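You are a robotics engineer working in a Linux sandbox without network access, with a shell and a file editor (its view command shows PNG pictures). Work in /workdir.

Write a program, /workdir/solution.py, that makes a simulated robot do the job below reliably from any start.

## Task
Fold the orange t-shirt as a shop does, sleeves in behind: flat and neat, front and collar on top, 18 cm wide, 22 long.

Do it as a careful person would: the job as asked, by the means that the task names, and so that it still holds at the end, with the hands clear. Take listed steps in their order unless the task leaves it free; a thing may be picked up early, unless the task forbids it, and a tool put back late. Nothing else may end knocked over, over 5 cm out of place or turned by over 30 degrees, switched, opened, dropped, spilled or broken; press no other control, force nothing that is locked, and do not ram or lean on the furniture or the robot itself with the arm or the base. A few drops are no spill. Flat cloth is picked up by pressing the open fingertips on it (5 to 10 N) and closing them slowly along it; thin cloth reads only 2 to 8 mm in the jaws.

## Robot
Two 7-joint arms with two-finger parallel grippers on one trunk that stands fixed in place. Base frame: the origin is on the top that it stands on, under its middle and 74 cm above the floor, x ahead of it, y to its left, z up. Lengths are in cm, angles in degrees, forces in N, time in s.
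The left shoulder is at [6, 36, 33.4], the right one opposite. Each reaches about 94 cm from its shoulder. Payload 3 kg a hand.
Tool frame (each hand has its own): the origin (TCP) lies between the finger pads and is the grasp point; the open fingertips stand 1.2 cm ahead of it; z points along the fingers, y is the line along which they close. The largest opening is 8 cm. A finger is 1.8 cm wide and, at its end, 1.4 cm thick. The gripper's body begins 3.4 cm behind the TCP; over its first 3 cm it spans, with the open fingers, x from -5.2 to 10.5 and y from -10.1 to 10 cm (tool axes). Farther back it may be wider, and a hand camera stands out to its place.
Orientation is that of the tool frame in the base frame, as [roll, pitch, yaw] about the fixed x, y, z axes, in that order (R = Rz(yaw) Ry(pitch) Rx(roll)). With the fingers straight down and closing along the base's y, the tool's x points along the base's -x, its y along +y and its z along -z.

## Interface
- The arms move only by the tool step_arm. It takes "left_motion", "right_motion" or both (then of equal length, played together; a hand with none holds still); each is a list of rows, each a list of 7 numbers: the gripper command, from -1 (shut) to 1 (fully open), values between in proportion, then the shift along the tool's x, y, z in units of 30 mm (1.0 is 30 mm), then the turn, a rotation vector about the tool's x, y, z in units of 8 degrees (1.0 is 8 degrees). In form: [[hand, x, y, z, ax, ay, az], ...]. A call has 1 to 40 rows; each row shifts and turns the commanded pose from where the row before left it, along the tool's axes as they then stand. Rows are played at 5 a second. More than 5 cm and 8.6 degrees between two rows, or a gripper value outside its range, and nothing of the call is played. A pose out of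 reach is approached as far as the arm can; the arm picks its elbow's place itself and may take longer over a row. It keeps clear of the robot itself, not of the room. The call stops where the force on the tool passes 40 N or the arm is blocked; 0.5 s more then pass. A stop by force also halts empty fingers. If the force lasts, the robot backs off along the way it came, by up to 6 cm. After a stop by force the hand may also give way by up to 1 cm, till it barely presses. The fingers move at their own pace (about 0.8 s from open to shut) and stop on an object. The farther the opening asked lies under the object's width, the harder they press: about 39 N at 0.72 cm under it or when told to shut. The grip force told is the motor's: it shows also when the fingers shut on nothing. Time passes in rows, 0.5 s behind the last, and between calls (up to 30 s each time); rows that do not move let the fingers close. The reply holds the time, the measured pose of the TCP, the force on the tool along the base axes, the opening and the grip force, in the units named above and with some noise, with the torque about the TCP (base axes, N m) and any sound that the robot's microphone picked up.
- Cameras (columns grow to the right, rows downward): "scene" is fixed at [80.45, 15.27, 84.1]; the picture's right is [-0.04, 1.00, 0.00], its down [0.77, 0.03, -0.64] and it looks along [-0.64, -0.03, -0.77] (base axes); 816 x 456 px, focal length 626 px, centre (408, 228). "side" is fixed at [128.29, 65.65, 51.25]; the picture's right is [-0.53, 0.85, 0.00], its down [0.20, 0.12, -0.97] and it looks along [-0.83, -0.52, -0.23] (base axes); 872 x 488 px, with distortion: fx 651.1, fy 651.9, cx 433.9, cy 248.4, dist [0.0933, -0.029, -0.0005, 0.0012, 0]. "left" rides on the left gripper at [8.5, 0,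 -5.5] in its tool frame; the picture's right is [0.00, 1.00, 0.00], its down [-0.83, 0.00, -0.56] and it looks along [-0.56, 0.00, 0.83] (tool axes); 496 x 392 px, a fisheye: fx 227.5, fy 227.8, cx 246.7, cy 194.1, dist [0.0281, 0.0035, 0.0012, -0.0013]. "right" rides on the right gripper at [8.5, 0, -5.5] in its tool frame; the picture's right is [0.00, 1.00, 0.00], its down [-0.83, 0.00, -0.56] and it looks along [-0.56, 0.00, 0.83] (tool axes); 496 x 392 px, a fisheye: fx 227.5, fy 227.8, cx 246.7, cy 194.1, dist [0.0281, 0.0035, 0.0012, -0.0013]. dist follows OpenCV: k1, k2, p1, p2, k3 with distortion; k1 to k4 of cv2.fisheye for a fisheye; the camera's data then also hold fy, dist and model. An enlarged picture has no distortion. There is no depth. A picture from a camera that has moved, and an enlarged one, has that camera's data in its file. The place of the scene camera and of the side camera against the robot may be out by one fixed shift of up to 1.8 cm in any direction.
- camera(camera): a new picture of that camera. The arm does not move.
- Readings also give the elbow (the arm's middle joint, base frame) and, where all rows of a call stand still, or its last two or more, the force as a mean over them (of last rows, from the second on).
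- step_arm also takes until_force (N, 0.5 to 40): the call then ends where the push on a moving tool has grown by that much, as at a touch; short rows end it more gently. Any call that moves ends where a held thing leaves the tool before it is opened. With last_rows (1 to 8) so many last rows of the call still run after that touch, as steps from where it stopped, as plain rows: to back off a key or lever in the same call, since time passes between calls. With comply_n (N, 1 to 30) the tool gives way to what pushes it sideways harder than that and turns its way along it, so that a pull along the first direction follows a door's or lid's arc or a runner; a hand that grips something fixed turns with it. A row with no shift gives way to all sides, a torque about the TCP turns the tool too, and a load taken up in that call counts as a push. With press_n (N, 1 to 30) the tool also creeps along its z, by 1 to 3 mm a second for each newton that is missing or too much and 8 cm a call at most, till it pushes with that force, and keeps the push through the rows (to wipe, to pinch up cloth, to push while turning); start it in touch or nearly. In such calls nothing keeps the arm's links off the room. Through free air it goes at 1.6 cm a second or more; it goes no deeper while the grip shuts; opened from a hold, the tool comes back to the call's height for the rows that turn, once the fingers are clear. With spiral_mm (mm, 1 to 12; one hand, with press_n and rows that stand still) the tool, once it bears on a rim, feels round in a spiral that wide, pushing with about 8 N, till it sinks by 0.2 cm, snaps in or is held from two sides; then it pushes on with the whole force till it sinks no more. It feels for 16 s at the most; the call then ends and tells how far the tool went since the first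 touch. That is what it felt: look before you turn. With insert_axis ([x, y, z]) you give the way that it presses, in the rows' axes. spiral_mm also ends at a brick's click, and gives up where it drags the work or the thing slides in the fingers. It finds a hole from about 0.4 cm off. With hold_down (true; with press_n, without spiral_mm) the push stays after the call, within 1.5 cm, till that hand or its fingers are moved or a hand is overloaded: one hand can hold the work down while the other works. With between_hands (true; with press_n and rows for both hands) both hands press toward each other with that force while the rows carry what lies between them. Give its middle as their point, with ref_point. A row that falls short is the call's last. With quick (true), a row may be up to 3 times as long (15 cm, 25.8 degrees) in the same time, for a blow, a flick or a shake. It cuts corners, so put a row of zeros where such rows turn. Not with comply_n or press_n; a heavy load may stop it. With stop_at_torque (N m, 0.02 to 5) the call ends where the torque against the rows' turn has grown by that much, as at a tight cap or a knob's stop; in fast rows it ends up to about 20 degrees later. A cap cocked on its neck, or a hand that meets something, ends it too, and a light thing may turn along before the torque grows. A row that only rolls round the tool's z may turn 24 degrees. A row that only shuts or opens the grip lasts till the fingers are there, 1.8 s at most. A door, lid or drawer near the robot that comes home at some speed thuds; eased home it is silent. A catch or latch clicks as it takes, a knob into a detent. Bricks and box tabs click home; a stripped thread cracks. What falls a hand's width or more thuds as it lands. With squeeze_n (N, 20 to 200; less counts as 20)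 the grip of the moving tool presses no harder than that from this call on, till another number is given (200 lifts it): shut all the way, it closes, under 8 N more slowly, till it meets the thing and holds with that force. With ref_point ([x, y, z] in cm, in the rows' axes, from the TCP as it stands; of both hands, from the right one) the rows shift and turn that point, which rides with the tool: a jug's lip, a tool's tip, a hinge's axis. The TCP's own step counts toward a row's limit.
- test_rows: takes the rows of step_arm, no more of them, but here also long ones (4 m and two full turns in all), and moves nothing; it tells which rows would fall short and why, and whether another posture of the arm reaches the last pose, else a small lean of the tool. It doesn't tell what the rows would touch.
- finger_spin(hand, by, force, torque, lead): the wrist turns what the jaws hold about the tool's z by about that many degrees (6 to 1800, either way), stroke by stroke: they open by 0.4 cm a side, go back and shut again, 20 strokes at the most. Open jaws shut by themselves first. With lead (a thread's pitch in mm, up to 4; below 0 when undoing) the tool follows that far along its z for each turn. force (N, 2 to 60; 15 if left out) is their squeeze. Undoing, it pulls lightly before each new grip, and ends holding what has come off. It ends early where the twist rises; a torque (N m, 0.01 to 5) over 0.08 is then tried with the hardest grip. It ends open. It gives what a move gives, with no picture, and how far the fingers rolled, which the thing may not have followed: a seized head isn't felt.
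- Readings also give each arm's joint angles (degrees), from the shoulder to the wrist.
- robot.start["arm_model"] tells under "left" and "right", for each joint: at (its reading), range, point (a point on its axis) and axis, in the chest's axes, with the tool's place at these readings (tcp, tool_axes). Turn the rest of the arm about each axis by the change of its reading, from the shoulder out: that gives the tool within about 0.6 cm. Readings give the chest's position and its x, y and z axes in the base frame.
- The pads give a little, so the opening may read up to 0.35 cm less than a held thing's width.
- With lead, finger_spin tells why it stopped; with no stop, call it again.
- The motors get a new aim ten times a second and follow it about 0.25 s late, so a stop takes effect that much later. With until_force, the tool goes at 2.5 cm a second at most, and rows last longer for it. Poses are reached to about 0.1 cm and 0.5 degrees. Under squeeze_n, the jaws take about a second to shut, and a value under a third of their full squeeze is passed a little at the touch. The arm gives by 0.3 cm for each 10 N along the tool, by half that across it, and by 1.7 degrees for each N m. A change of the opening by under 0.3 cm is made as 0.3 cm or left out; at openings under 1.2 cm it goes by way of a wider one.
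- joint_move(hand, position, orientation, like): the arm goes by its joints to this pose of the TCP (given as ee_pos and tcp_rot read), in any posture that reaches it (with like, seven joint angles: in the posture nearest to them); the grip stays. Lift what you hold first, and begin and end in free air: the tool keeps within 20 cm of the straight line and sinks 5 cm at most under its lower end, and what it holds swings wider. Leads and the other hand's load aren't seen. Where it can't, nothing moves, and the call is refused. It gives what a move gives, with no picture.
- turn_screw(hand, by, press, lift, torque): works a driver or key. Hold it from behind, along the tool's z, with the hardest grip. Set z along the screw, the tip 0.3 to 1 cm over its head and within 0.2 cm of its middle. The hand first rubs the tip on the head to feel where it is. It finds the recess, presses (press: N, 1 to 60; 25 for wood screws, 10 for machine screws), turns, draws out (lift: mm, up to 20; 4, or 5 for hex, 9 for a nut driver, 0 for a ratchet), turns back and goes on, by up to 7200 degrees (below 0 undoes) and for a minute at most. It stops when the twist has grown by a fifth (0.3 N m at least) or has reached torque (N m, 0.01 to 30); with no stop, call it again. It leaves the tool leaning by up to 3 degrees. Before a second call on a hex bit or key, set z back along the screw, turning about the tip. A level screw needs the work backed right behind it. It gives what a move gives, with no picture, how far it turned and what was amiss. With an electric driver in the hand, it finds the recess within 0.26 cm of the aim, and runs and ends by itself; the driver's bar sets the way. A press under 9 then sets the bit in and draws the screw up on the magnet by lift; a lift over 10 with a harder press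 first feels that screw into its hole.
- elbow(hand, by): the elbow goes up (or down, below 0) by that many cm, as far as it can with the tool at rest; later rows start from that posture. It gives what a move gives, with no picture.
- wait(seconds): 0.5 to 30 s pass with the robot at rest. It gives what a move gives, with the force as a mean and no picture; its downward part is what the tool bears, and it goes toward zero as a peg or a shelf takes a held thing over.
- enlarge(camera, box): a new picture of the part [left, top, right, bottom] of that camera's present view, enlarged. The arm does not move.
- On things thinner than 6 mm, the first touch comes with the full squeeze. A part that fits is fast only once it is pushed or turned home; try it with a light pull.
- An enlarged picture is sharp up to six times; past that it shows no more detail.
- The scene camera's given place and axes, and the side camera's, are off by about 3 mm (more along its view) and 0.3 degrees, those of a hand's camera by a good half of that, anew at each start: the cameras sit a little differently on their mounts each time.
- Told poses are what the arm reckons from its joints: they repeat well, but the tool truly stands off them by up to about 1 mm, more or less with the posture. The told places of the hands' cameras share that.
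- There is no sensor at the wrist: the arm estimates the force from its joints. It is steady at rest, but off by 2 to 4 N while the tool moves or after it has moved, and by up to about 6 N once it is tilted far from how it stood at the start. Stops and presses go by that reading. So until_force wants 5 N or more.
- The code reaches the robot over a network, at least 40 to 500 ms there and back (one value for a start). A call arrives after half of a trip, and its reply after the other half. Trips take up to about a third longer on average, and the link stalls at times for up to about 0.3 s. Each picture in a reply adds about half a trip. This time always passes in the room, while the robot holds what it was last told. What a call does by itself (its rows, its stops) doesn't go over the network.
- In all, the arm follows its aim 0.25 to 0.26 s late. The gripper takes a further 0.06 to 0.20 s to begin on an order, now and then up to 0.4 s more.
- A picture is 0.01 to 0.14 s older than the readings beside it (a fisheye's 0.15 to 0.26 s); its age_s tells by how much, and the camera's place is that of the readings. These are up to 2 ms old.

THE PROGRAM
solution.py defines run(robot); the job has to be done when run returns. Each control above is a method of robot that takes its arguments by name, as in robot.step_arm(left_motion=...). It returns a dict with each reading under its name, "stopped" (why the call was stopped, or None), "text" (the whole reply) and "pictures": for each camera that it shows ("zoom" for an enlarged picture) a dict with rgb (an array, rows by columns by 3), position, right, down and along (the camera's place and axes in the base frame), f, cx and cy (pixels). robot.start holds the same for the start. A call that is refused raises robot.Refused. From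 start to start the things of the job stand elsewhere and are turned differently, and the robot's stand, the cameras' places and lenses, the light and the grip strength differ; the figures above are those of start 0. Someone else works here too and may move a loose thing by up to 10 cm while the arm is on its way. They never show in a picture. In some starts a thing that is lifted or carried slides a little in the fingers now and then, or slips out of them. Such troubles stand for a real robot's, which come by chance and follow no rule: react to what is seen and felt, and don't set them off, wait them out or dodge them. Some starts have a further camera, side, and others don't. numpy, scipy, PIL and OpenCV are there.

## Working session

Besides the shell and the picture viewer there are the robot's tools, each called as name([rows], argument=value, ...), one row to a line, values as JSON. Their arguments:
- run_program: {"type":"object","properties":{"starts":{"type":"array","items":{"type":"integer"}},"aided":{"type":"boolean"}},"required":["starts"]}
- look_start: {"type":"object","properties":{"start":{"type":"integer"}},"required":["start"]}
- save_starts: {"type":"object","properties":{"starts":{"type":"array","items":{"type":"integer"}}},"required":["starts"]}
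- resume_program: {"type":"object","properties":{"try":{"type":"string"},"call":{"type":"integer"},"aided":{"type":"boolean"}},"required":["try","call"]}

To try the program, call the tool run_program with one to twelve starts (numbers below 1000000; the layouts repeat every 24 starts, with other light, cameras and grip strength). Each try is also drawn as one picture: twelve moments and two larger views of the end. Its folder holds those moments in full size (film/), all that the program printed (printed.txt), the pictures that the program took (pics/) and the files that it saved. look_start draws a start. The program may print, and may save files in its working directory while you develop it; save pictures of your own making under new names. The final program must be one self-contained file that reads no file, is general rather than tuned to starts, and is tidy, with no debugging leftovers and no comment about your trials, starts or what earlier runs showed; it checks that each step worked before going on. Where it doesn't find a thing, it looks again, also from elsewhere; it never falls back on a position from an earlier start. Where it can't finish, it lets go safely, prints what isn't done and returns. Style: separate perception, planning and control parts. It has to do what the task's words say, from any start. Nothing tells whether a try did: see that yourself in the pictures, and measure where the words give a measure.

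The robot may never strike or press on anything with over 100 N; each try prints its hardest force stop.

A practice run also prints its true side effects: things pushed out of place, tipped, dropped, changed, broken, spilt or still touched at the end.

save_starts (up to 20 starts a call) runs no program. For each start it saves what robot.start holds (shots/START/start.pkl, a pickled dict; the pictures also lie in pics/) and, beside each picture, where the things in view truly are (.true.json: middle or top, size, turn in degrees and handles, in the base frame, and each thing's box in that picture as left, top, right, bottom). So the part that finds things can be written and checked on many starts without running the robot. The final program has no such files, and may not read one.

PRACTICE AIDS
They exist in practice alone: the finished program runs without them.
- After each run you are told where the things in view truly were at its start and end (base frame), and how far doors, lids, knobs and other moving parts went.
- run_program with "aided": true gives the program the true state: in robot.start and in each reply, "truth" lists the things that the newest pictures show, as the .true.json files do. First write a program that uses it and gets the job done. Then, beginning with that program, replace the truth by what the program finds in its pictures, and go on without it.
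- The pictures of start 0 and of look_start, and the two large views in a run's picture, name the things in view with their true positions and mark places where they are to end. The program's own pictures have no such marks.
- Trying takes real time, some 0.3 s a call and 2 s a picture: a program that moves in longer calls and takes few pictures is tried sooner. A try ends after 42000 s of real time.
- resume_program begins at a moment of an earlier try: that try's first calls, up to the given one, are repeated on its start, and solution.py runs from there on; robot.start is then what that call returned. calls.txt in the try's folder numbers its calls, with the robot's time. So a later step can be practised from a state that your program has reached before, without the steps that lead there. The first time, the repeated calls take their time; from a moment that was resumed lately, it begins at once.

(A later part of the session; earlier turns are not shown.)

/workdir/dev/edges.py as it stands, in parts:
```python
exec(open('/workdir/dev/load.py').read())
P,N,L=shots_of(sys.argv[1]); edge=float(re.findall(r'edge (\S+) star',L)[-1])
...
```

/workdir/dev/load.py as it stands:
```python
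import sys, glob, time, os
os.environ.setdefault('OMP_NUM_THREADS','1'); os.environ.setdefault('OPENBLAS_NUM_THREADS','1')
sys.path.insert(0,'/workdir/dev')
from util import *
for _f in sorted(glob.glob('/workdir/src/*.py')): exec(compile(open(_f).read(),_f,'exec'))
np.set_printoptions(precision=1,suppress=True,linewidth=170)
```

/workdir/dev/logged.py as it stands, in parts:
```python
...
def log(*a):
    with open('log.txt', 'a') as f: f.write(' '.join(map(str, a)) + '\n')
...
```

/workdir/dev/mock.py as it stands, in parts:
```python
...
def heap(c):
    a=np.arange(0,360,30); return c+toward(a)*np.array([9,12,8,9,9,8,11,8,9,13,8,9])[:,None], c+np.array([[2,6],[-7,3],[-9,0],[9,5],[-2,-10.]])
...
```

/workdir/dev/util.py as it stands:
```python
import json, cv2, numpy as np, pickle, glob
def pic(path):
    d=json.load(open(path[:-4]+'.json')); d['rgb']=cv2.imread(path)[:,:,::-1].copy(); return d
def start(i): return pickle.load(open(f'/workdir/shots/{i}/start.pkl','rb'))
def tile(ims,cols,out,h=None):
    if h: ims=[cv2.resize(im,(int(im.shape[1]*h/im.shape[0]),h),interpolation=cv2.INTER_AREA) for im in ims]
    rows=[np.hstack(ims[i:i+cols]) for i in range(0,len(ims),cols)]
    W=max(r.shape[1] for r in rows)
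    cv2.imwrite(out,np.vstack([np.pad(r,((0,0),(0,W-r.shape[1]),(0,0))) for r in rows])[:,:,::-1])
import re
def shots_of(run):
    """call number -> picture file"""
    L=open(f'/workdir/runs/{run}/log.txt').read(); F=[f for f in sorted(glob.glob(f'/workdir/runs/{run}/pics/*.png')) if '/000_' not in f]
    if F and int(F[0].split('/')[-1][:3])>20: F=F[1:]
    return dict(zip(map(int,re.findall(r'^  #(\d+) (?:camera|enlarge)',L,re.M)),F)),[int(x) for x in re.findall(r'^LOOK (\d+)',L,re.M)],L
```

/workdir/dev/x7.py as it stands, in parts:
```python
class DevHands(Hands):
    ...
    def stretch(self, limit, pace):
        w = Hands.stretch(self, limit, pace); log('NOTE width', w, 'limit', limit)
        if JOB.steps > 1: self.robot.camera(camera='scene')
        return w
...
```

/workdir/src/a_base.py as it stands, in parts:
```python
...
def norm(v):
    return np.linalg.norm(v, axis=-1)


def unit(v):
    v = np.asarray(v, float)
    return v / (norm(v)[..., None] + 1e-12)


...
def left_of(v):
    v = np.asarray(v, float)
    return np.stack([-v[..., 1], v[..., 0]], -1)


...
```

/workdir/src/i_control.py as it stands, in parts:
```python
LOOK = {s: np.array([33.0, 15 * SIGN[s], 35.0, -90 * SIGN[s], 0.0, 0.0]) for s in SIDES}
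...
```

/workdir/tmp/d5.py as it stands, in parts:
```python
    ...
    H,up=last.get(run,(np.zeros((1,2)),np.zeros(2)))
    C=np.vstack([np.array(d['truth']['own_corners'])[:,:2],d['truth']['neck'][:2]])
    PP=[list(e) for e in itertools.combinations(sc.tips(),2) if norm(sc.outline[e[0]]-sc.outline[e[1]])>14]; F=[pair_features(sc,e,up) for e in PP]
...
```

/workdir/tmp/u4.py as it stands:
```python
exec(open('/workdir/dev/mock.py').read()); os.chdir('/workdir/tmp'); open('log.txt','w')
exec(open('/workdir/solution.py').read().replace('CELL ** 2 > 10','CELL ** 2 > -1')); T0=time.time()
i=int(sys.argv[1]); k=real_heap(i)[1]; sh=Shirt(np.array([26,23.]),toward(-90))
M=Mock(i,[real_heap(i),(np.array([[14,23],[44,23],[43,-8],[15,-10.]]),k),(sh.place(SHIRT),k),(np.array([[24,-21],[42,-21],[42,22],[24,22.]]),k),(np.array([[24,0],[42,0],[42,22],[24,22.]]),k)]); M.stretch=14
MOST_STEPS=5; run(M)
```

```bash
cd /workdir && sed -i 's/Shirt(np.array(\[27,-23.\]),toward(90))/Shirt(np.array([26,23.]),toward(-90))/' tmp/u4.py; timeout 280 python3 tmp/u4.py 96; grep -v '^  #\|^    \|^TRUTH\|^LOOK\|^VAR' tmp/log.txt | sed 's/array//g' | tr -s ' ' | cut -c1-90 | tail -n +10 | head -12
```

```text
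NOTE laid Shirt(hem=([25.9, 22.8]), up=([ 0., -1.]), misfit=np.float64(0.18854307915237586
STEP fold 3
reach [([34.1, 21.4]), ([ 34.2, -17.4])] 7s (('left', 'right'), 19, 0.46, [(([34.1, 21.4])
NOTE final strip [18.2 42. ] 98 star 0 None
STEP fold 4
reach [([27. , 1.9]), ([39. , 1.9])] 2s (('left', 'right'), 1, 0.08, [(([27. , 1.9]), -90,
NOTE final packet [18.1 21. ] 98 star 0 None
Traceback (most recent call last):
 File "<string>", line 1462, in run
 File "<string>", line 1379, in finish
GiveUp: it is 18.1 cm wide and 21.0 cm long, and not neat
```

```bash
cd /workdir && mkdir -p bak/020 && cp src/*.py bak/020/
```

```text
(no output)
```

run_program(starts=[96,97,99,100,102,103,106,108,110,113,114,117], aided=true)

```text
start 96: the program ran to its end; ended at 131 s after 48 calls; force stops 0; side effects: none; picture: runs/021_start96/film.png
truly, at the start (base frame, cm): orange t-shirt middle [18.6, -0.2, 2.8], its own corners (two of the hem, then the upper outer ends) [[20.6, 6.0, 0.2], [11.8, 3.4, 0.2], [9.0, 0.4, 0.1], [27.0, 3.9, 0.1]], the middle of its top edge [16.3, -10.1, 0.2], 21% lying open
truly, at the end (base frame, cm): orange t-shirt middle [32.1, -4.0, 1.1], its own corners (two of the hem, then the upper outer ends) [[21.0, 13.7, 1.2], [34.7, 18.7, 1.7], [37.0, -9.0, 0.1], [20.4, -19.8, 1.1]], the middle of its top edge [34.1, -18.7, 3.1], 46% lying open

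start 97: the program ran to its end; ended at 147 s after 64 calls; force stops 0; side effects: none; picture: runs/021_start97/film.png
truly, at the start (base frame, cm): orange t-shirt middle [22.6, -6.6, 2.8], its own corners (two of the hem, then the upper outer ends) [[19.9, -12.6, 0.2], [29.0, -11.0, 0.2], [32.1, -8.3, 0.1], [13.8, -9.9, 0.1]], the middle of its top edge [25.9, 3.0, 0.2], 20% lying open; small screen middle [33.5, -61.0, 11.3], turned -90.0 degrees
truly, at the end (base frame, cm): orange t-shirt middle [37.3, 1.1, 0.8], its own corners (two of the hem, then the upper outer ends) [[35.6, -21.6, 0.2], [42.9, -21.8, 0.2], [32.3, 11.6, 0.5], [44.3, 11.9, 0.1]], the middle of its top edge [37.6, 20.5, 0.2], 49% lying open

start 99: the program ran to its end; ended at 134 s after 49 calls; force stops 0; side effects: none; picture: runs/021_start99/film.png
truly, at the start (base frame, cm): orange t-shirt middle [18.3, 10.7, 2.8], its own corners (two of the hem, then the upper outer ends) [[18.1, 17.2, 0.2], [10.6, 11.8, 0.2], [9.0, 8.1, 0.1], [24.8, 17.4, 0.1]], the middle of its top edge [19.4, 0.5, 0.2], 20% lying open
truly, at the end (base frame, cm): orange t-shirt middle [32.6, 3.9, 1.4], its own corners (two of the hem, then the upper outer ends) [[38.1, -14.8, 0.2], [30.2, -15.1, 0.2], [17.0, 7.5, 0.1], [40.2, 15.4, 1.8]], the middle of its top edge [29.9, 15.6, 0.2], 51% lying open

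start 100: the program ran to its end; ended at 161 s after 69 calls; force stops 0; side effects: none; picture: runs/021_start100/film.png
truly, at the start (base frame, cm): orange t-shirt middle [26.2, 4.6, 2.8], its own corners (two of the hem, then the upper outer ends) [[29.2, 10.4, 0.2], [20.1, 9.3, 0.2], [16.8, 6.8, 0.1], [35.1, 7.3, 0.1]], the middle of its top edge [22.3, -4.8, 0.2], 20% lying open
truly, at the end (base frame, cm): orange t-shirt middle [33.2, 7.1, 0.5], its own corners (two of the hem, then the upper outer ends) [[13.9, -11.3, 0.2], [40.4, -12.6, 1.0], [40.7, 8.4, 0.1], [14.0, 22.5, 1.5]], the middle of its top edge [40.0, 25.1, 0.2], 80% lying open

start 102: the program ran to its end; ended at 145 s after 51 calls; force stops 0; side effects: none; picture: runs/021_start102/film.png
truly, at the start (base frame, cm): orange t-shirt middle [18.4, 8.0, 2.8], its own corners (two of the hem, then the upper outer ends) [[19.3, 14.5, 0.2], [11.0, 10.5, 0.2], [8.8, 7.1, 0.1], [25.9, 13.5, 0.1]], the middle of its top edge [17.7, -2.1, 0.2], 20% lying open
truly, at the end (base frame, cm): orange t-shirt middle [27.5, 15.6, 1.3], its own corners (two of the hem, then the upper outer ends) [[8.0, 7.3, 0.2], [28.5, -5.4, 0.7], [41.3, 6.6, 1.2], [15.9, 23.6, 1.7]], the middle of its top edge [39.3, 22.1, 0.1], 51% lying open

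start 103: the program ran to its end; ended at 105 s after 47 calls; force stops 1, the hardest at 70 N; side effects: none; picture: runs/021_start103/film.png
truly, at the start (base frame, cm): orange t-shirt middle [16.6, -6.2, 2.8], its own corners (two of the hem, then the upper outer ends) [[16.5, -12.7, 0.2], [24.2, -7.8, 0.2], [26.1, -4.2, 0.1], [9.8, -12.5, 0.1]], the middle of its top edge [16.2, 4.0, 0.2], 21% lying open
truly, at the end (base frame, cm): orange t-shirt middle [43.9, -3.1, 1.3], its own corners (two of the hem, then the upper outer ends) [[35.0, -14.0, 0.4], [31.6, -7.4, 0.4], [47.9, 19.1, 0.1], [45.5, -18.3, 0.5]], the middle of its top edge [43.8, 3.0, 0.6], 48% lying open

start 106: the program ran to its end; ended at 166 s after 65 calls; force stops 1, the hardest at 51 N; side effects: none; picture: runs/021_start106/film.png
truly, at the start (base frame, cm): orange t-shirt middle [24.6, 1.8, 2.8], its own corners (two of the hem, then the upper outer ends) [[26.3, 8.1, 0.2], [17.6, 5.2, 0.2], [14.9, 2.1, 0.1], [32.8, 6.3, 0.1]], the middle of its top edge [22.7, -8.2, 0.2], 21% lying open
truly, at the end (base frame, cm): orange t-shirt middle [38.2, -1.6, 1.6], its own corners (two of the hem, then the upper outer ends) [[34.1, -16.1, 1.7], [37.4, -19.2, 0.9], [25.8, 5.2, 0.7], [31.5, 7.7, 0.6]], the middle of its top edge [40.6, 16.5, 0.2], 34% lying open

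start 108: the program ran to its end; ended at 114 s after 46 calls; force stops 0; side effects: none; picture: runs/021_start108/film.png
truly, at the start (base frame, cm): orange t-shirt middle [26.7, 6.4, 2.8], its own corners (two of the hem, then the upper outer ends) [[29.7, 12.2, 0.2], [20.6, 11.1, 0.2], [17.3, 8.7, 0.1], [35.6, 9.1, 0.1]], the middle of its top edge [22.7, -3.0, 0.2], 20% lying open
truly, at the end (base frame, cm): orange t-shirt middle [35.3, -2.4, 1.4], its own corners (two of the hem, then the upper outer ends) [[36.4, 2.0, 0.2], [39.9, 22.8, 0.4], [20.5, 8.4, 0.1], [40.0, -24.5, 0.9]], the middle of its top edge [29.8, -14.3, 0.2], 44% lying open

start 110: the program ran to its end; ended at 142 s after 49 calls; force stops 0; side effects: none; picture: runs/021_start110/film.png
truly, at the start (base frame, cm): orange t-shirt middle [18.5, 7.0, 2.8], its own corners (two of the hem, then the upper outer ends) [[20.0, 13.4, 0.2], [11.4, 10.1, 0.2], [8.8, 7.0, 0.1], [26.5, 11.8, 0.1]], the middle of its top edge [16.9, -3.0, 0.2], 21% lying open
truly, at the end (base frame, cm): orange t-shirt middle [23.0, -5.5, 1.0], its own corners (two of the hem, then the upper outer ends) [[39.8, -24.3, 0.2], [43.5, 4.1, 0.2], [16.8, 16.6, 0.1], [16.3, -22.1, 0.2]], the middle of its top edge [12.9, 0.4, 0.2], 62% lying open

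start 113: the program ran to its end; ended at 125 s after 48 calls; force stops 1, the hardest at 92 N; side effects: none; picture: runs/021_start113/film.png
truly, at the start (base frame, cm): orange t-shirt middle [22.5, 0.2, 2.8], its own corners (two of the hem, then the upper outer ends) [[20.4, -6.0, 0.2], [29.3, -3.5, 0.2], [32.1, -0.5, 0.1], [14.1, -3.9, 0.1]], the middle of its top edge [24.8, 10.1, 0.2], 21% lying open
truly, at the end (base frame, cm): orange t-shirt middle [41.6, 2.5, 1.1], its own corners (two of the hem, then the upper outer ends) [[39.2, -17.4, 0.2], [47.4, -18.5, 0.1], [36.6, 15.6, 0.1], [25.0, 13.8, 0.6]], the middle of its top edge [47.8, 19.6, 2.6], 49% lying open

start 114: the program ran to its end; ended at 209 s after 69 calls; force stops 0; side effects: none; picture: runs/021_start114/film.png
truly, at the start (base frame, cm): orange t-shirt middle [19.5, 3.0, 2.8], its own corners (two of the hem, then the upper outer ends) [[23.4, 8.2, 0.2], [14.3, 8.7, 0.2], [10.6, 6.9, 0.1], [28.7, 4.0, 0.1]], the middle of its top edge [13.9, -5.5, 0.2], 20% lying open
truly, at the end (base frame, cm): orange t-shirt middle [28.5, -7.0, 0.7], its own corners (two of the hem, then the upper outer ends) [[39.7, 1.1, 0.1], [28.1, 18.3, 1.2], [10.7, -2.9, 0.1], [39.3, -21.1, 1.3]], the middle of its top edge [16.2, -22.7, 0.7], 79% lying open

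start 117: the program ran to its end; ended at 192 s after 73 calls; force stops 0; side effects: none; picture: runs/021_start117/film.png
truly, at the start (base frame, cm): orange t-shirt middle [17.5, 6.7, 2.8], its own corners (two of the hem, then the upper outer ends) [[16.6, 13.2, 0.2], [9.7, 7.0, 0.2], [8.5, 3.1, 0.1], [23.2, 14.0, 0.1]], the middle of its top edge [19.7, -3.3, 0.2], 20% lying open
truly, at the end (base frame, cm): orange t-shirt middle [33.0, -6.9, 2.0], its own corners (two of the hem, then the upper outer ends) [[36.4, -10.2, 0.2], [37.2, -11.9, 0.4], [39.6, -11.0, 2.2], [28.9, -12.2, 1.7]], the middle of its top edge [29.9, -20.3, 0.2], 27% lying open
```

```bash
cd /workdir; python3 dev/story.py '021_*' | sed "s/'[A-Z_]*': //g" | cut -c1-130
```

```text
== 021_start100  {1, 0.0, 3.4, -3, -1, 2.4, 1.0, 1.0, 35} tips
 #8 T17 hang 1 l0.28 r0.62 w=24.1/50.0 HEM
 #29 T2808 hang 2 l0.24 r0.34 w=24.3/28.9 tips
 #50 T4033 hang 3 l0.42 r0.22 w=31.5/50.0 ->1.4 [6.3 3.6 0.4] !GUARD T 5004
== 021_start102  {1, 0.0, 2.7, -3, -1, 3.4, 0.2, 3.0, 35} tips
 #8 T22 hang 1 l0.24 r0.84 w=21.9/50.0 tips
 #32 T3636 hang 2 l0.54 r0.45 w=25.5/50.0 !GUARD T 5074
== 021_start103  {1, -0.0, 2.7, -3, 0.2, 2.4, 1.0, 3.0, 0} tips
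 #8 T21 hang 1 l1.07 r0.39 w=31.2/50.0 !an arm fell short of its goal tips
 #29 T2011 hang 2 l0.45 r0.43 w=37.2/50.0 !GUARD T 4790
== 021_start106  {0, -0.0, 2.7, -1.2, -1, 3.4, 1.0, 1.0, 0} tips
 #8 T20 hang 1 l0.4 r0.42 w=29.8/50.0 HEM
 #28 T2626 hang 2 l0.24 r0.2 !stopped in row 13 right hand: the held thing left the tool;  tips
 #46 T4093 hang 3 l0.95 r0.46 w=37.8/50.0 !GUARD T 5027
== 021_start108  {0, -0.0, 3.4, -3, 0.2, 3.4, 0.2, 3.0, 0} tips
 #9 T26 hang 1 l0.51 r0.76 w=28.9/50.0 HEM
 #29 T3868 hang 2 NOWAY tips
 #29 T3868 hang 2 l0.22 r0.38 w=None/50.0 !GUARD T 4877
== 021_start110  {0, 0.0, 2.7, -1.2, 0.2, 2.4, 1.0, 3.0, 0} tips
 #8 T19 hang 1 l0.39 r0.82 w=21.2/50.0 tips
 #31 T3736 hang 2 l0.44 r0.32 w=25.5/50.0 !GUARD T 5099
== 021_start113  {1, -0.0, 3.4, -1.2, -1, 3.4, 1.0, 3.0, 0} tips
 #8 T23 hang 1 l0.62 w=26.1/50.0 tips
 #31 T3542 hang 2 l0.62 r0.62 w=39.1/50.0 !GUARD T 4967
== 021_start114  {0, 0.0, 3.4, -3, 0.2, 3.4, 1.0, 1.0, 0} tips
 #9 T24 hang 1 l0.22 r0.3 w=32.0/50.0 ->2.0 [8.2 1.4 4.9] HEM
 #28 T2701 hang 2 l0.32 r0.29 w=20.8/29.2 tips
 #49 T4088 hang 3 l0.27 r0.45 w=26.3/50.0 !GUARD T 5095
== 021_start117  {0, -0.0, 2.7, -3, -1, 2.4, 0.2, 1.0, 0} tips
 #8 T22 hang 1 l0.39 r0.85 w=29.0/50.0 HEM
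 #28 T3483 hang 2 l0.28 r0.35 w=None/29.9 ->0.5 [3.4 0.4 1.8]
 #46 T4731 fold 3 l0.23 r0.35 !final strip [18.1 42.2] 82 star 40 3.4
 #63 T5266 fold 4 l0.53 r0.64 !GUARD T 5710
== 021_start96  {1, 0.0, 2.7, -1.2, 0.2, 3.4, 0.2, 1.0, 0} tips
 #10 T31 hang 1 l0.43 r0.4 w=30.9/50.0 tips
 #31 T3459 hang 2 l0.37 r0.4 w=40.5/50.0 !GUARD T 4738
== 021_start97  {1, -0.0, 3.4, -1.2, 0.2, 2.4, 0.2, 1.0, 35} tips
 #8 T17 hang 1 l0.42 r0.28 w=28.8/50.0 HEM
 #30 T2455 hang 2 l0.34 r0.17 w=None/27.5 ->0.6 [3.8 1.2 1. ]
 #48 T4026 fold 3 l0.31 r0.31 !final strip [18.7 42.2] 86 star 36 2.5
 #64 T4767 fold 4 NOWAY !Starting over: the middle of the shirt is out of reach. !GUARD T 4767
== 021_start99  {0, 0.0, 3.4, -1.2, -1, 2.4, 0.2, 3.0, 0} tips
 #8 T19 hang 1 l0.4 r0.9 w=21.4/50.0 tips
 #32 T3688 hang 2 l0.47 r0.25 w=30.4/50.0 !GUARD T 5047
```

```bash
cd /workdir && MARK=1 RUN=021 python3 dev/zoom.py 6 262 100:1~4 114:1~4 102:0~3 106:1~4 110:1~3 108:1~3 113:1~3 96:1~3 99:1~3 103:1~3
```

```text
(no output)
```

View /workdir/tmp/s.jpg

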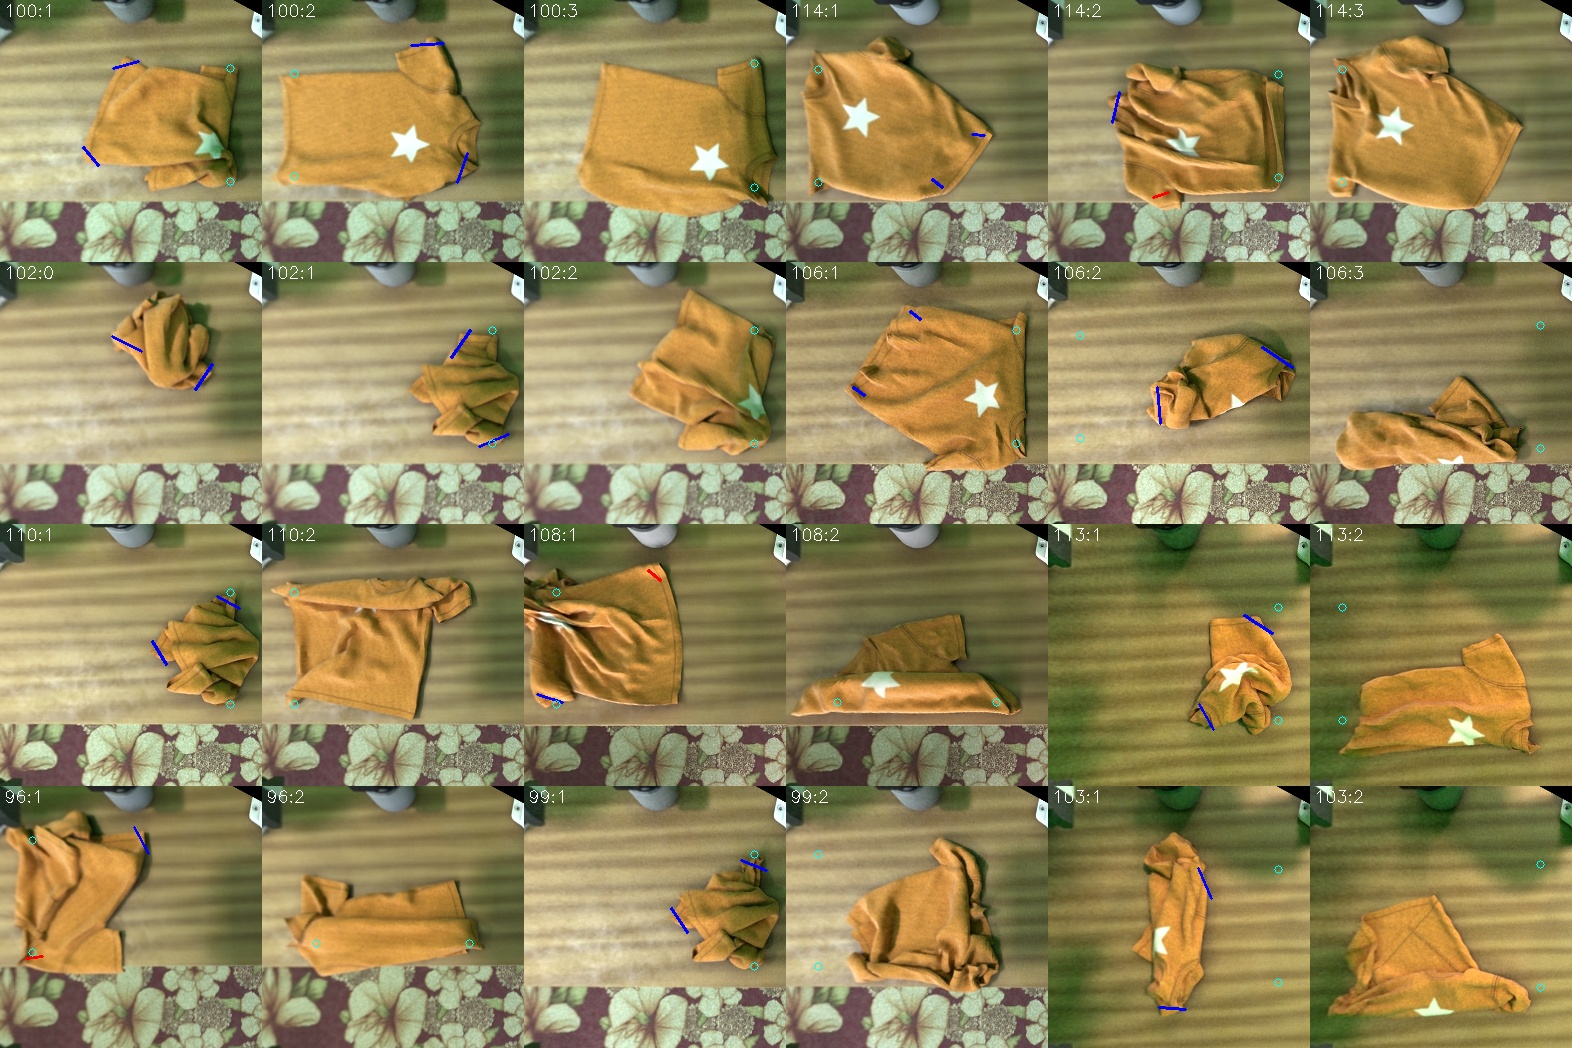

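```bash
cd /workdir
grep -h -B4 -A2 "stop=stopped" runs/021_start113/log.txt runs/021_start103/log.txt runs/021_start106/log.txt | grep -B4 -A2 "stop=stopped.*\(4[0-9]\|[5-9][0-9]\)\.\?[0-9]\? N" | sed 's/q=.*//;s/_motion//g' | cut -c1-230 | head -30; cat > tmp/f2.py <<'E'
exec(open('/workdir/dev/load.py').read())
Q=np.array([[20.6,6.0],[11.8,3.4],[9.0,0.4],[27.0,3.9],[16.3,-10.1]]); rows=[]
for run in sorted(os.path.basename(r) for r in glob.glob('/workdir/runs/0*') if r.split('/')[-1][:3] in ('013','015','021')):
    P,N,L=shots_of(run); parts=re.split(r'^LOOK',L,flags=re.M)[1:]; T=json.loads(re.search(r'^TRUTH \d+ (.*)',L,re.M)[1])
    C=np.array(T['own_corners']+[T['neck']])[:,:2]; a,b=C-C.mean(0),Q-Q.mean(0); e=unit([(a*b).sum(),(a[:,0]*b[:,1]-a[:,1]*b[:,0]).sum()]); f=lambda p:(p-C.mean(0))@[e,left_of(e)]+Q.mean(0)
    j=next(i for i,p in enumerate(parts) if 'NOTE width' in p)
    if any('moved' not in p for p in parts[:j]) or j and norm(np.subtract(json.loads(re.findall(r'^TRUTH \d+ (.*)',parts[j-1],re.M)[-1])['centre'],T['centre']))>1: continue
    R=[l for l in parts[j].split('\n') if l.startswith('reach') and not l.endswith('None')]; R=eval(re.split(r'\] \d+s ',R[-1])[1],{'array':np.array})
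    W=[next(float(w) for w in re.findall(rf'^      {s} p=.* w=(\S+)',parts[j],re.M) if float(w)<2) for s in 'lr']
    H=sorted(('12ABN'[2+norm(f(p)-Q[2:]).argmin()],*f(p).round().astype(int).tolist(),o,w) for (p,c,cost,o),w in zip(R[3],W))
    rows.append(' '.join(f'{h[0]}({h[1]},{h[2]}) o{h[3]} {h[4]}' for h in H)+f" W{float(re.search(r'NOTE width (\S+)',parts[j])[1].replace('None','50')):.0f} a{float(parts[j+1].split()[2]):.0f}"+'!'*('TROUBLE' in parts[j])+' '+run[9:])
print('\n'.join(sorted(rows)))
E
python3 tmp/f2.py
```

```text
      r p=[16.13, -6.64, 1.95] F=[-1.0, -4.0, 17.5] w=6.78 
  #13 step_arm {'left': 1, 'right': 1} t=29.5 real=97 T=320 stop=None
      l p=[25.74, 10.3, 1.47] F=[-0.2, -0.8, 5.0] w=6.29 
      r p=[16.12, -6.63, 1.96] F=[0.1, -4.4, 15.7] w=6.8 
  #14 step_arm {'left': 3, 'right': 3} t=30.9 real=178 T=497 stop=stopped in row 1 (left hand): the force on the tool passed its limit at 92 N (the readings are from after the stop); the commanded pose is now the measured one
      l p=[25.72, 10.34, 1.51] F=[-0.6, -1.2, 0.1] w=0.62 
      r p=[16.21, -6.44, 2.08] F=[-1.8, -0.3, 9.0] w=1.86 
--
TRUTH 11 {"name": "orange t-shirt", "centre": [16.6, -6.2, 2.8], "corners": [[18.5, 6.3, 0.8], [6.9, -8.2, 3.8], [11.4, -16.9, 1.3], [27.8, -4.9, 1.1]], "top_z": 7.3, "own_corners": [[16.5, -12.7, 0.2], [24.2, -7.8, 0.2], [26.1, -
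  #12 step_arm {'left': 6, 'right': 6} t=14.6 real=22 T=61 stop=None
      l p=[17.92, 4.44, 1.54] F=[0.7, 0.5, 5.4] w=6.2 
      r p=[11.36, -15.8, 1.5] F=[0.0, 2.3, 4.0] w=6.6 
  #13 step_arm {'left': 3, 'right': 3} t=16.3 real=46 T=107 stop=stopped in row 1 (left hand): the force on the tool passed its limit at 70 N (the readings are from after the stop); the commanded pose is now the measured one
      l p=[17.94, 4.52, 1.54] F=[1.7, -0.2, -0.1] w=1.07 
      r p=[11.34, -15.81, 1.54] F=[0.0, 3.3, 2.5] w=0.39 
--
      r p=[31.84, -4.64, 1.49] F=[-1.1, 0.8, 2.2] w=7.99 
  #53 step_arm {'left': 1, 'right': 1} t=141.3 real=55 T=4410 stop=None
      l p=[20.98, 21.93, 1.64] F=[0.5, -0.9, 2.8] w=7.99 
      r p=[31.84, -4.66, 1.51] F=[-1.8, 1.4, 1.8] w=8.01 
  #54 step_arm {'left': 3, 'right': 3} t=142.2 real=58 T=4468 stop=stopped in row 1 (right hand): the force on the tool passed its limit at 51 N (the readings are from after the stop); the commanded pose is now the measured one
      l p=[20.97, 21.93, 1.63] F=[1.3, -0.8, 1.4] w=7.0 
      r p=[31.79, -4.64, 1.48] F=[-0.7, 1.9, 2.0] w=5.94 
A(10,1) o7.9 0.46 B(25,7) o8.0 0.34 W30 a580 57
A(10,2) o6.5 0.23 B(27,6) o7.6 0.38 W48 a902 55
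A(10,2) o8.0 0.29 B(26,7) o5.5 0.32 W44 a815 80
A(10,3) o6.8 0.38 B(27,6) o6.1 0.48 W34 a506 84
A(11,3) o3.6 0.41 B(27,1) o6.1 0.41 W39 a902 93
A(11,5) o7.2 0.76 B(27,7) o6.1 0.51 W33 a855 77
A(12,4) o3.6 0.53 N(17,-11) o5.6 0.35 W38 a745 48
A(9,-1) o6.5 0.37 B(28,-2) o8.0 0.45 W43 a1051 83
A(9,-1) o6.9 0.44 B(26,7) o5.8 0.34 W45 a892 49
A(9,0) o6.1 0.38 B(24,7) o8.0 0.49 W32 a839 52
A(9,0) o6.5 0.41 B(28,-2) o7.3 0.32 W25 a548 89
A(9,0) o7.3 0.41 B(27,4) o6.8 0.41 W19 a587 51
A(9,0) o7.4 0.42 B(27,-2) o7.4 0.44 W41 a969 66
A(9,0) o7.5 0.3 B(28,5) o6.4 0.43 W31 a490 74
A(9,1) o6.8 0.45 N(17,-10) o6.7 0.54 W20 a516 63
A(9,1) o8.0 0.72 B(26,-4) o7.5 0.23 W42 a316 92
A(9,2) o7.9 0.43 B(27,7) o6.1 0.38 W45 a911 61
B(19,8) o7.9 0.43 N(16,-11) o5.2 0.4 W31 a751 96
B(25,7) o6.8 1.86 N(15,-11) o6.3 0.62 W26 a340 113
B(25,7) o8.0 0.22 N(17,-9) o7.6 0.3 W32 a1021 114
B(25,7) o8.0 0.28 N(16,-11) o5.8 0.42 W29 a1055 97
B(25,8) o7.9 0.23 N(16,-11) o5.1 0.53 W31 a1044 70
B(25,8) o8.0 0.28 N(16,-10) o5.3 0.62 W24 a711 100
B(26,6) o6.3 0.59 N(16,-11) o5.1 0.42 W27 a887 82
B(26,7) o5.8 0.46 N(16,-10) o5.3 0.38 W28 a1102 62
B(26,7) o6.6 0.39 N(15,-10) o6.2 1.07 W31 a401! 103
B(26,8) o6.0 0.4 N(16,-10) o5.4 0.42 W30 a1057 106
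B(27,3) o6.4 0.51 N(13,-8) o7.2 0.76 W29 a869 108
B(27,6) o6.2 0.39 N(17,-9) o7.2 0.82 W21 a336 110
B(27,6) o6.4 0.39 N(14,-8) o8.0 0.85 W29 a966 117
B(27,6) o6.6 0.48 N(13,-7) o6.9 0.81 W24 a618 78
B(27,6) o6.7 0.4 N(17,-9) o6.9 0.9 W21 a346 99
B(27,7) o5.4 0.37 N(17,-9) o7.1 0.93 W22 a369 91
B(27,7) o6.8 0.24 N(17,-9) o7.1 0.84 W22 a357 102
```

```bash
cd /workdir; for s in 97 117 110; do python3 - $s <<'E'
import re,sys
L=open(f'/workdir/runs/021_start{sys.argv[1]}/log.txt').read(); t0=0; o=[]
for n,name,opts,t,real in re.findall(r"^  #(\d+) (\w+) (\{.*\}) t=(\S+) real=(\d+)",L,re.M):
    if t=='None': continue
    if int(real)>45: o.append(f"#{n}{name[0]}{(re.findall(r'motion.: (\d+)',opts)+[''])[0]}{'F'*('until' in opts)}:{float(t)-t0:.0f}s/{real}")
    t0=float(t)
print(sys.argv[1],' '.join(o))
E
done; grep -B7 "fell short" runs/021_start103/log.txt | cut -c1-150 | head -7; MARK=1 python3 dev/zoom.py 6 262 013_start62:1 013_start70:1 015_start82:1 015_start89:10 021_start97:1~4 021_start117:1~4 013_start66:4 015_start93:2
```

```text
97 #12s6:2s/58 #13s3:3s/401 #14s13:3s/373 #15s38F:4s/324 #16e:1s/116 #17s25:6s/517 #18s25:6s/440 #19s1:1s/59 #20s3:1s/73 #31s10:34s/80 #34s6:2s/55 #35s3:3s/175 #36s15:4s/366 #37s6F:3s/178 #39e:1s/57 #40s32:8s/395 #41s1:6s/149 #52s6:2s/51 #54s3:2s/160 #55s22:5s/244 #56s22:5s/145
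117 #9s22:37s/93 #12s6:3s/191 #13s1:1s/124 #14s3:3s/491 #15s14:4s/460 #16s39F:4s/394 #17s27:7s/685 #18s26:6s/634 #19s1:1s/118 #20s3:1s/82 #34s3:6s/288 #35s15:4s/107 #36s4F:1s/56 #38s32:8s/464 #41s14:4s/65 #47s8:12s/159 #53s3:6s/120 #54s22:5s/62 #55s22:5s/60 #69s3:2s/55 #70s21:5s/113 #71s1:6s/152 #72s3:2s/59
110 #9s10:35s/81 #12s6:3s/211 #13s1:1s/130 #14s1:1s/141 #15s1:1s/143 #16s3:3s/503 #17s13:3s/452 #18s40F:2s/247 #19s25:6s/735 #20s25:6s/726 #21s1:1s/102 #22s3:1s/94 #32s22:29s/61 #35s6:3s/58 #36s3:6s/471 #37s13:4s/229 #38s40F:3s/86 #40s24:8s/213 #41s24:6s/153
  #16 step_arm {'left_motion': 37, 'right_motion': 37, 'until_force': 5} t=25.0 real=365 T=934 stop=stopped in row 17 (left hand): the force on the to
      l p=[33.36, 16.58, 46.94] F=[2.2, -1.3, -0.7] w=0.42 q=[16, -38, 2, 135, 29, 92, 90]
      r p=[33.21, -16.0, 47.13] F=[-2.2, 4.0, 0.1] w=0.38 q=[63, -35, -19, 128, -10, 96, -202]
NOTE width 31.283129837450517 limit 50.0
  #17 step_arm {'left_motion': 26, 'right_motion': 26} t=30.2 real=513 T=1448 stop=None
      l p=[46.67, -23.95, 47.26] F=[-0.9, 0.9, -0.1] w=0.38 q=[47, 47, 19, 28, -5, 105, 44]
      r p=[15.67, -24.06, 47.14] F=[1.2, 3.0, 0.1] w=0.36 q=[36, -59, 7, 142, 4, 118, -122]
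```

View /workdir/tmp/s.jpg

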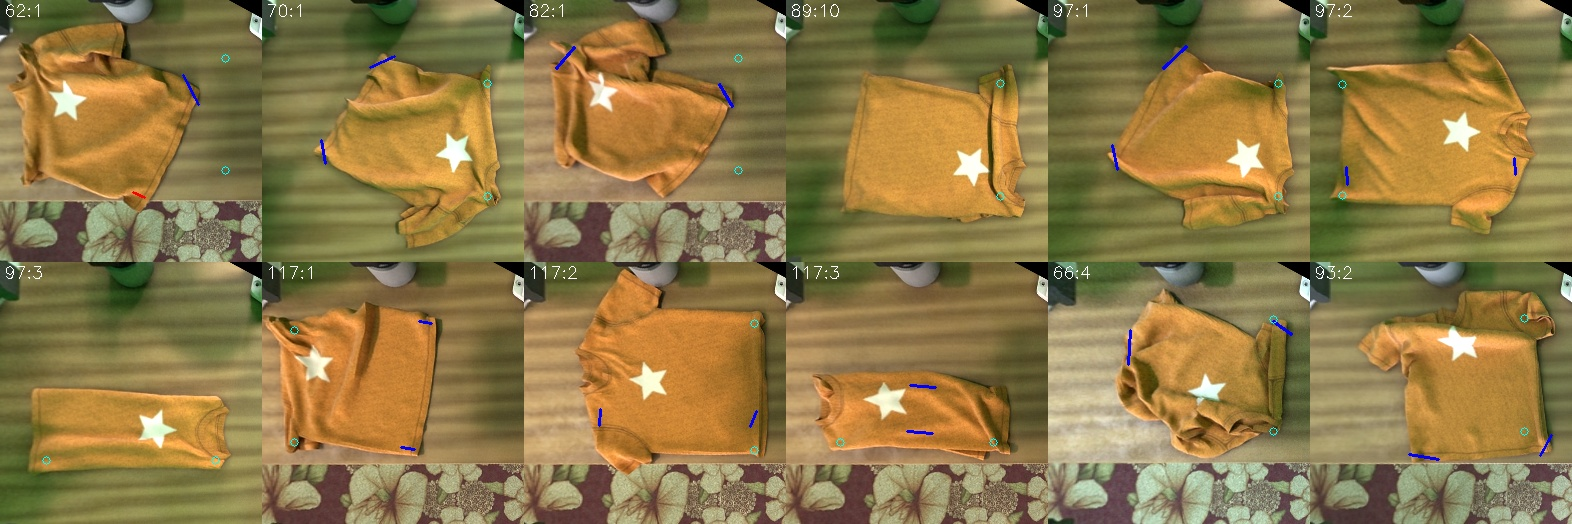

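```bash
cd /workdir; ls; wc -l src/*; cat build.sh
```

```text
__pycache__
bak
build.sh
dev
pics
runs
shots
solution.py
src
start0
tmp
   70 src/a_base.py
   69 src/b_view.py
  188 src/c_scene.py
  118 src/d_shirt.py
   48 src/e_arm.py
  160 src/f_motion.py
  112 src/g_strokes.py
  113 src/h_steps.py
  316 src/i_control.py
  193 src/j_job.py
 1387 total
#!/bin/sh
# build.sh [extra dev files]: joins src (and the dev files) into solution.py
cd /workdir; cat src/*.py "$@" > solution.py; python3 -m py_compile solution.py && wc -l solution.py
```

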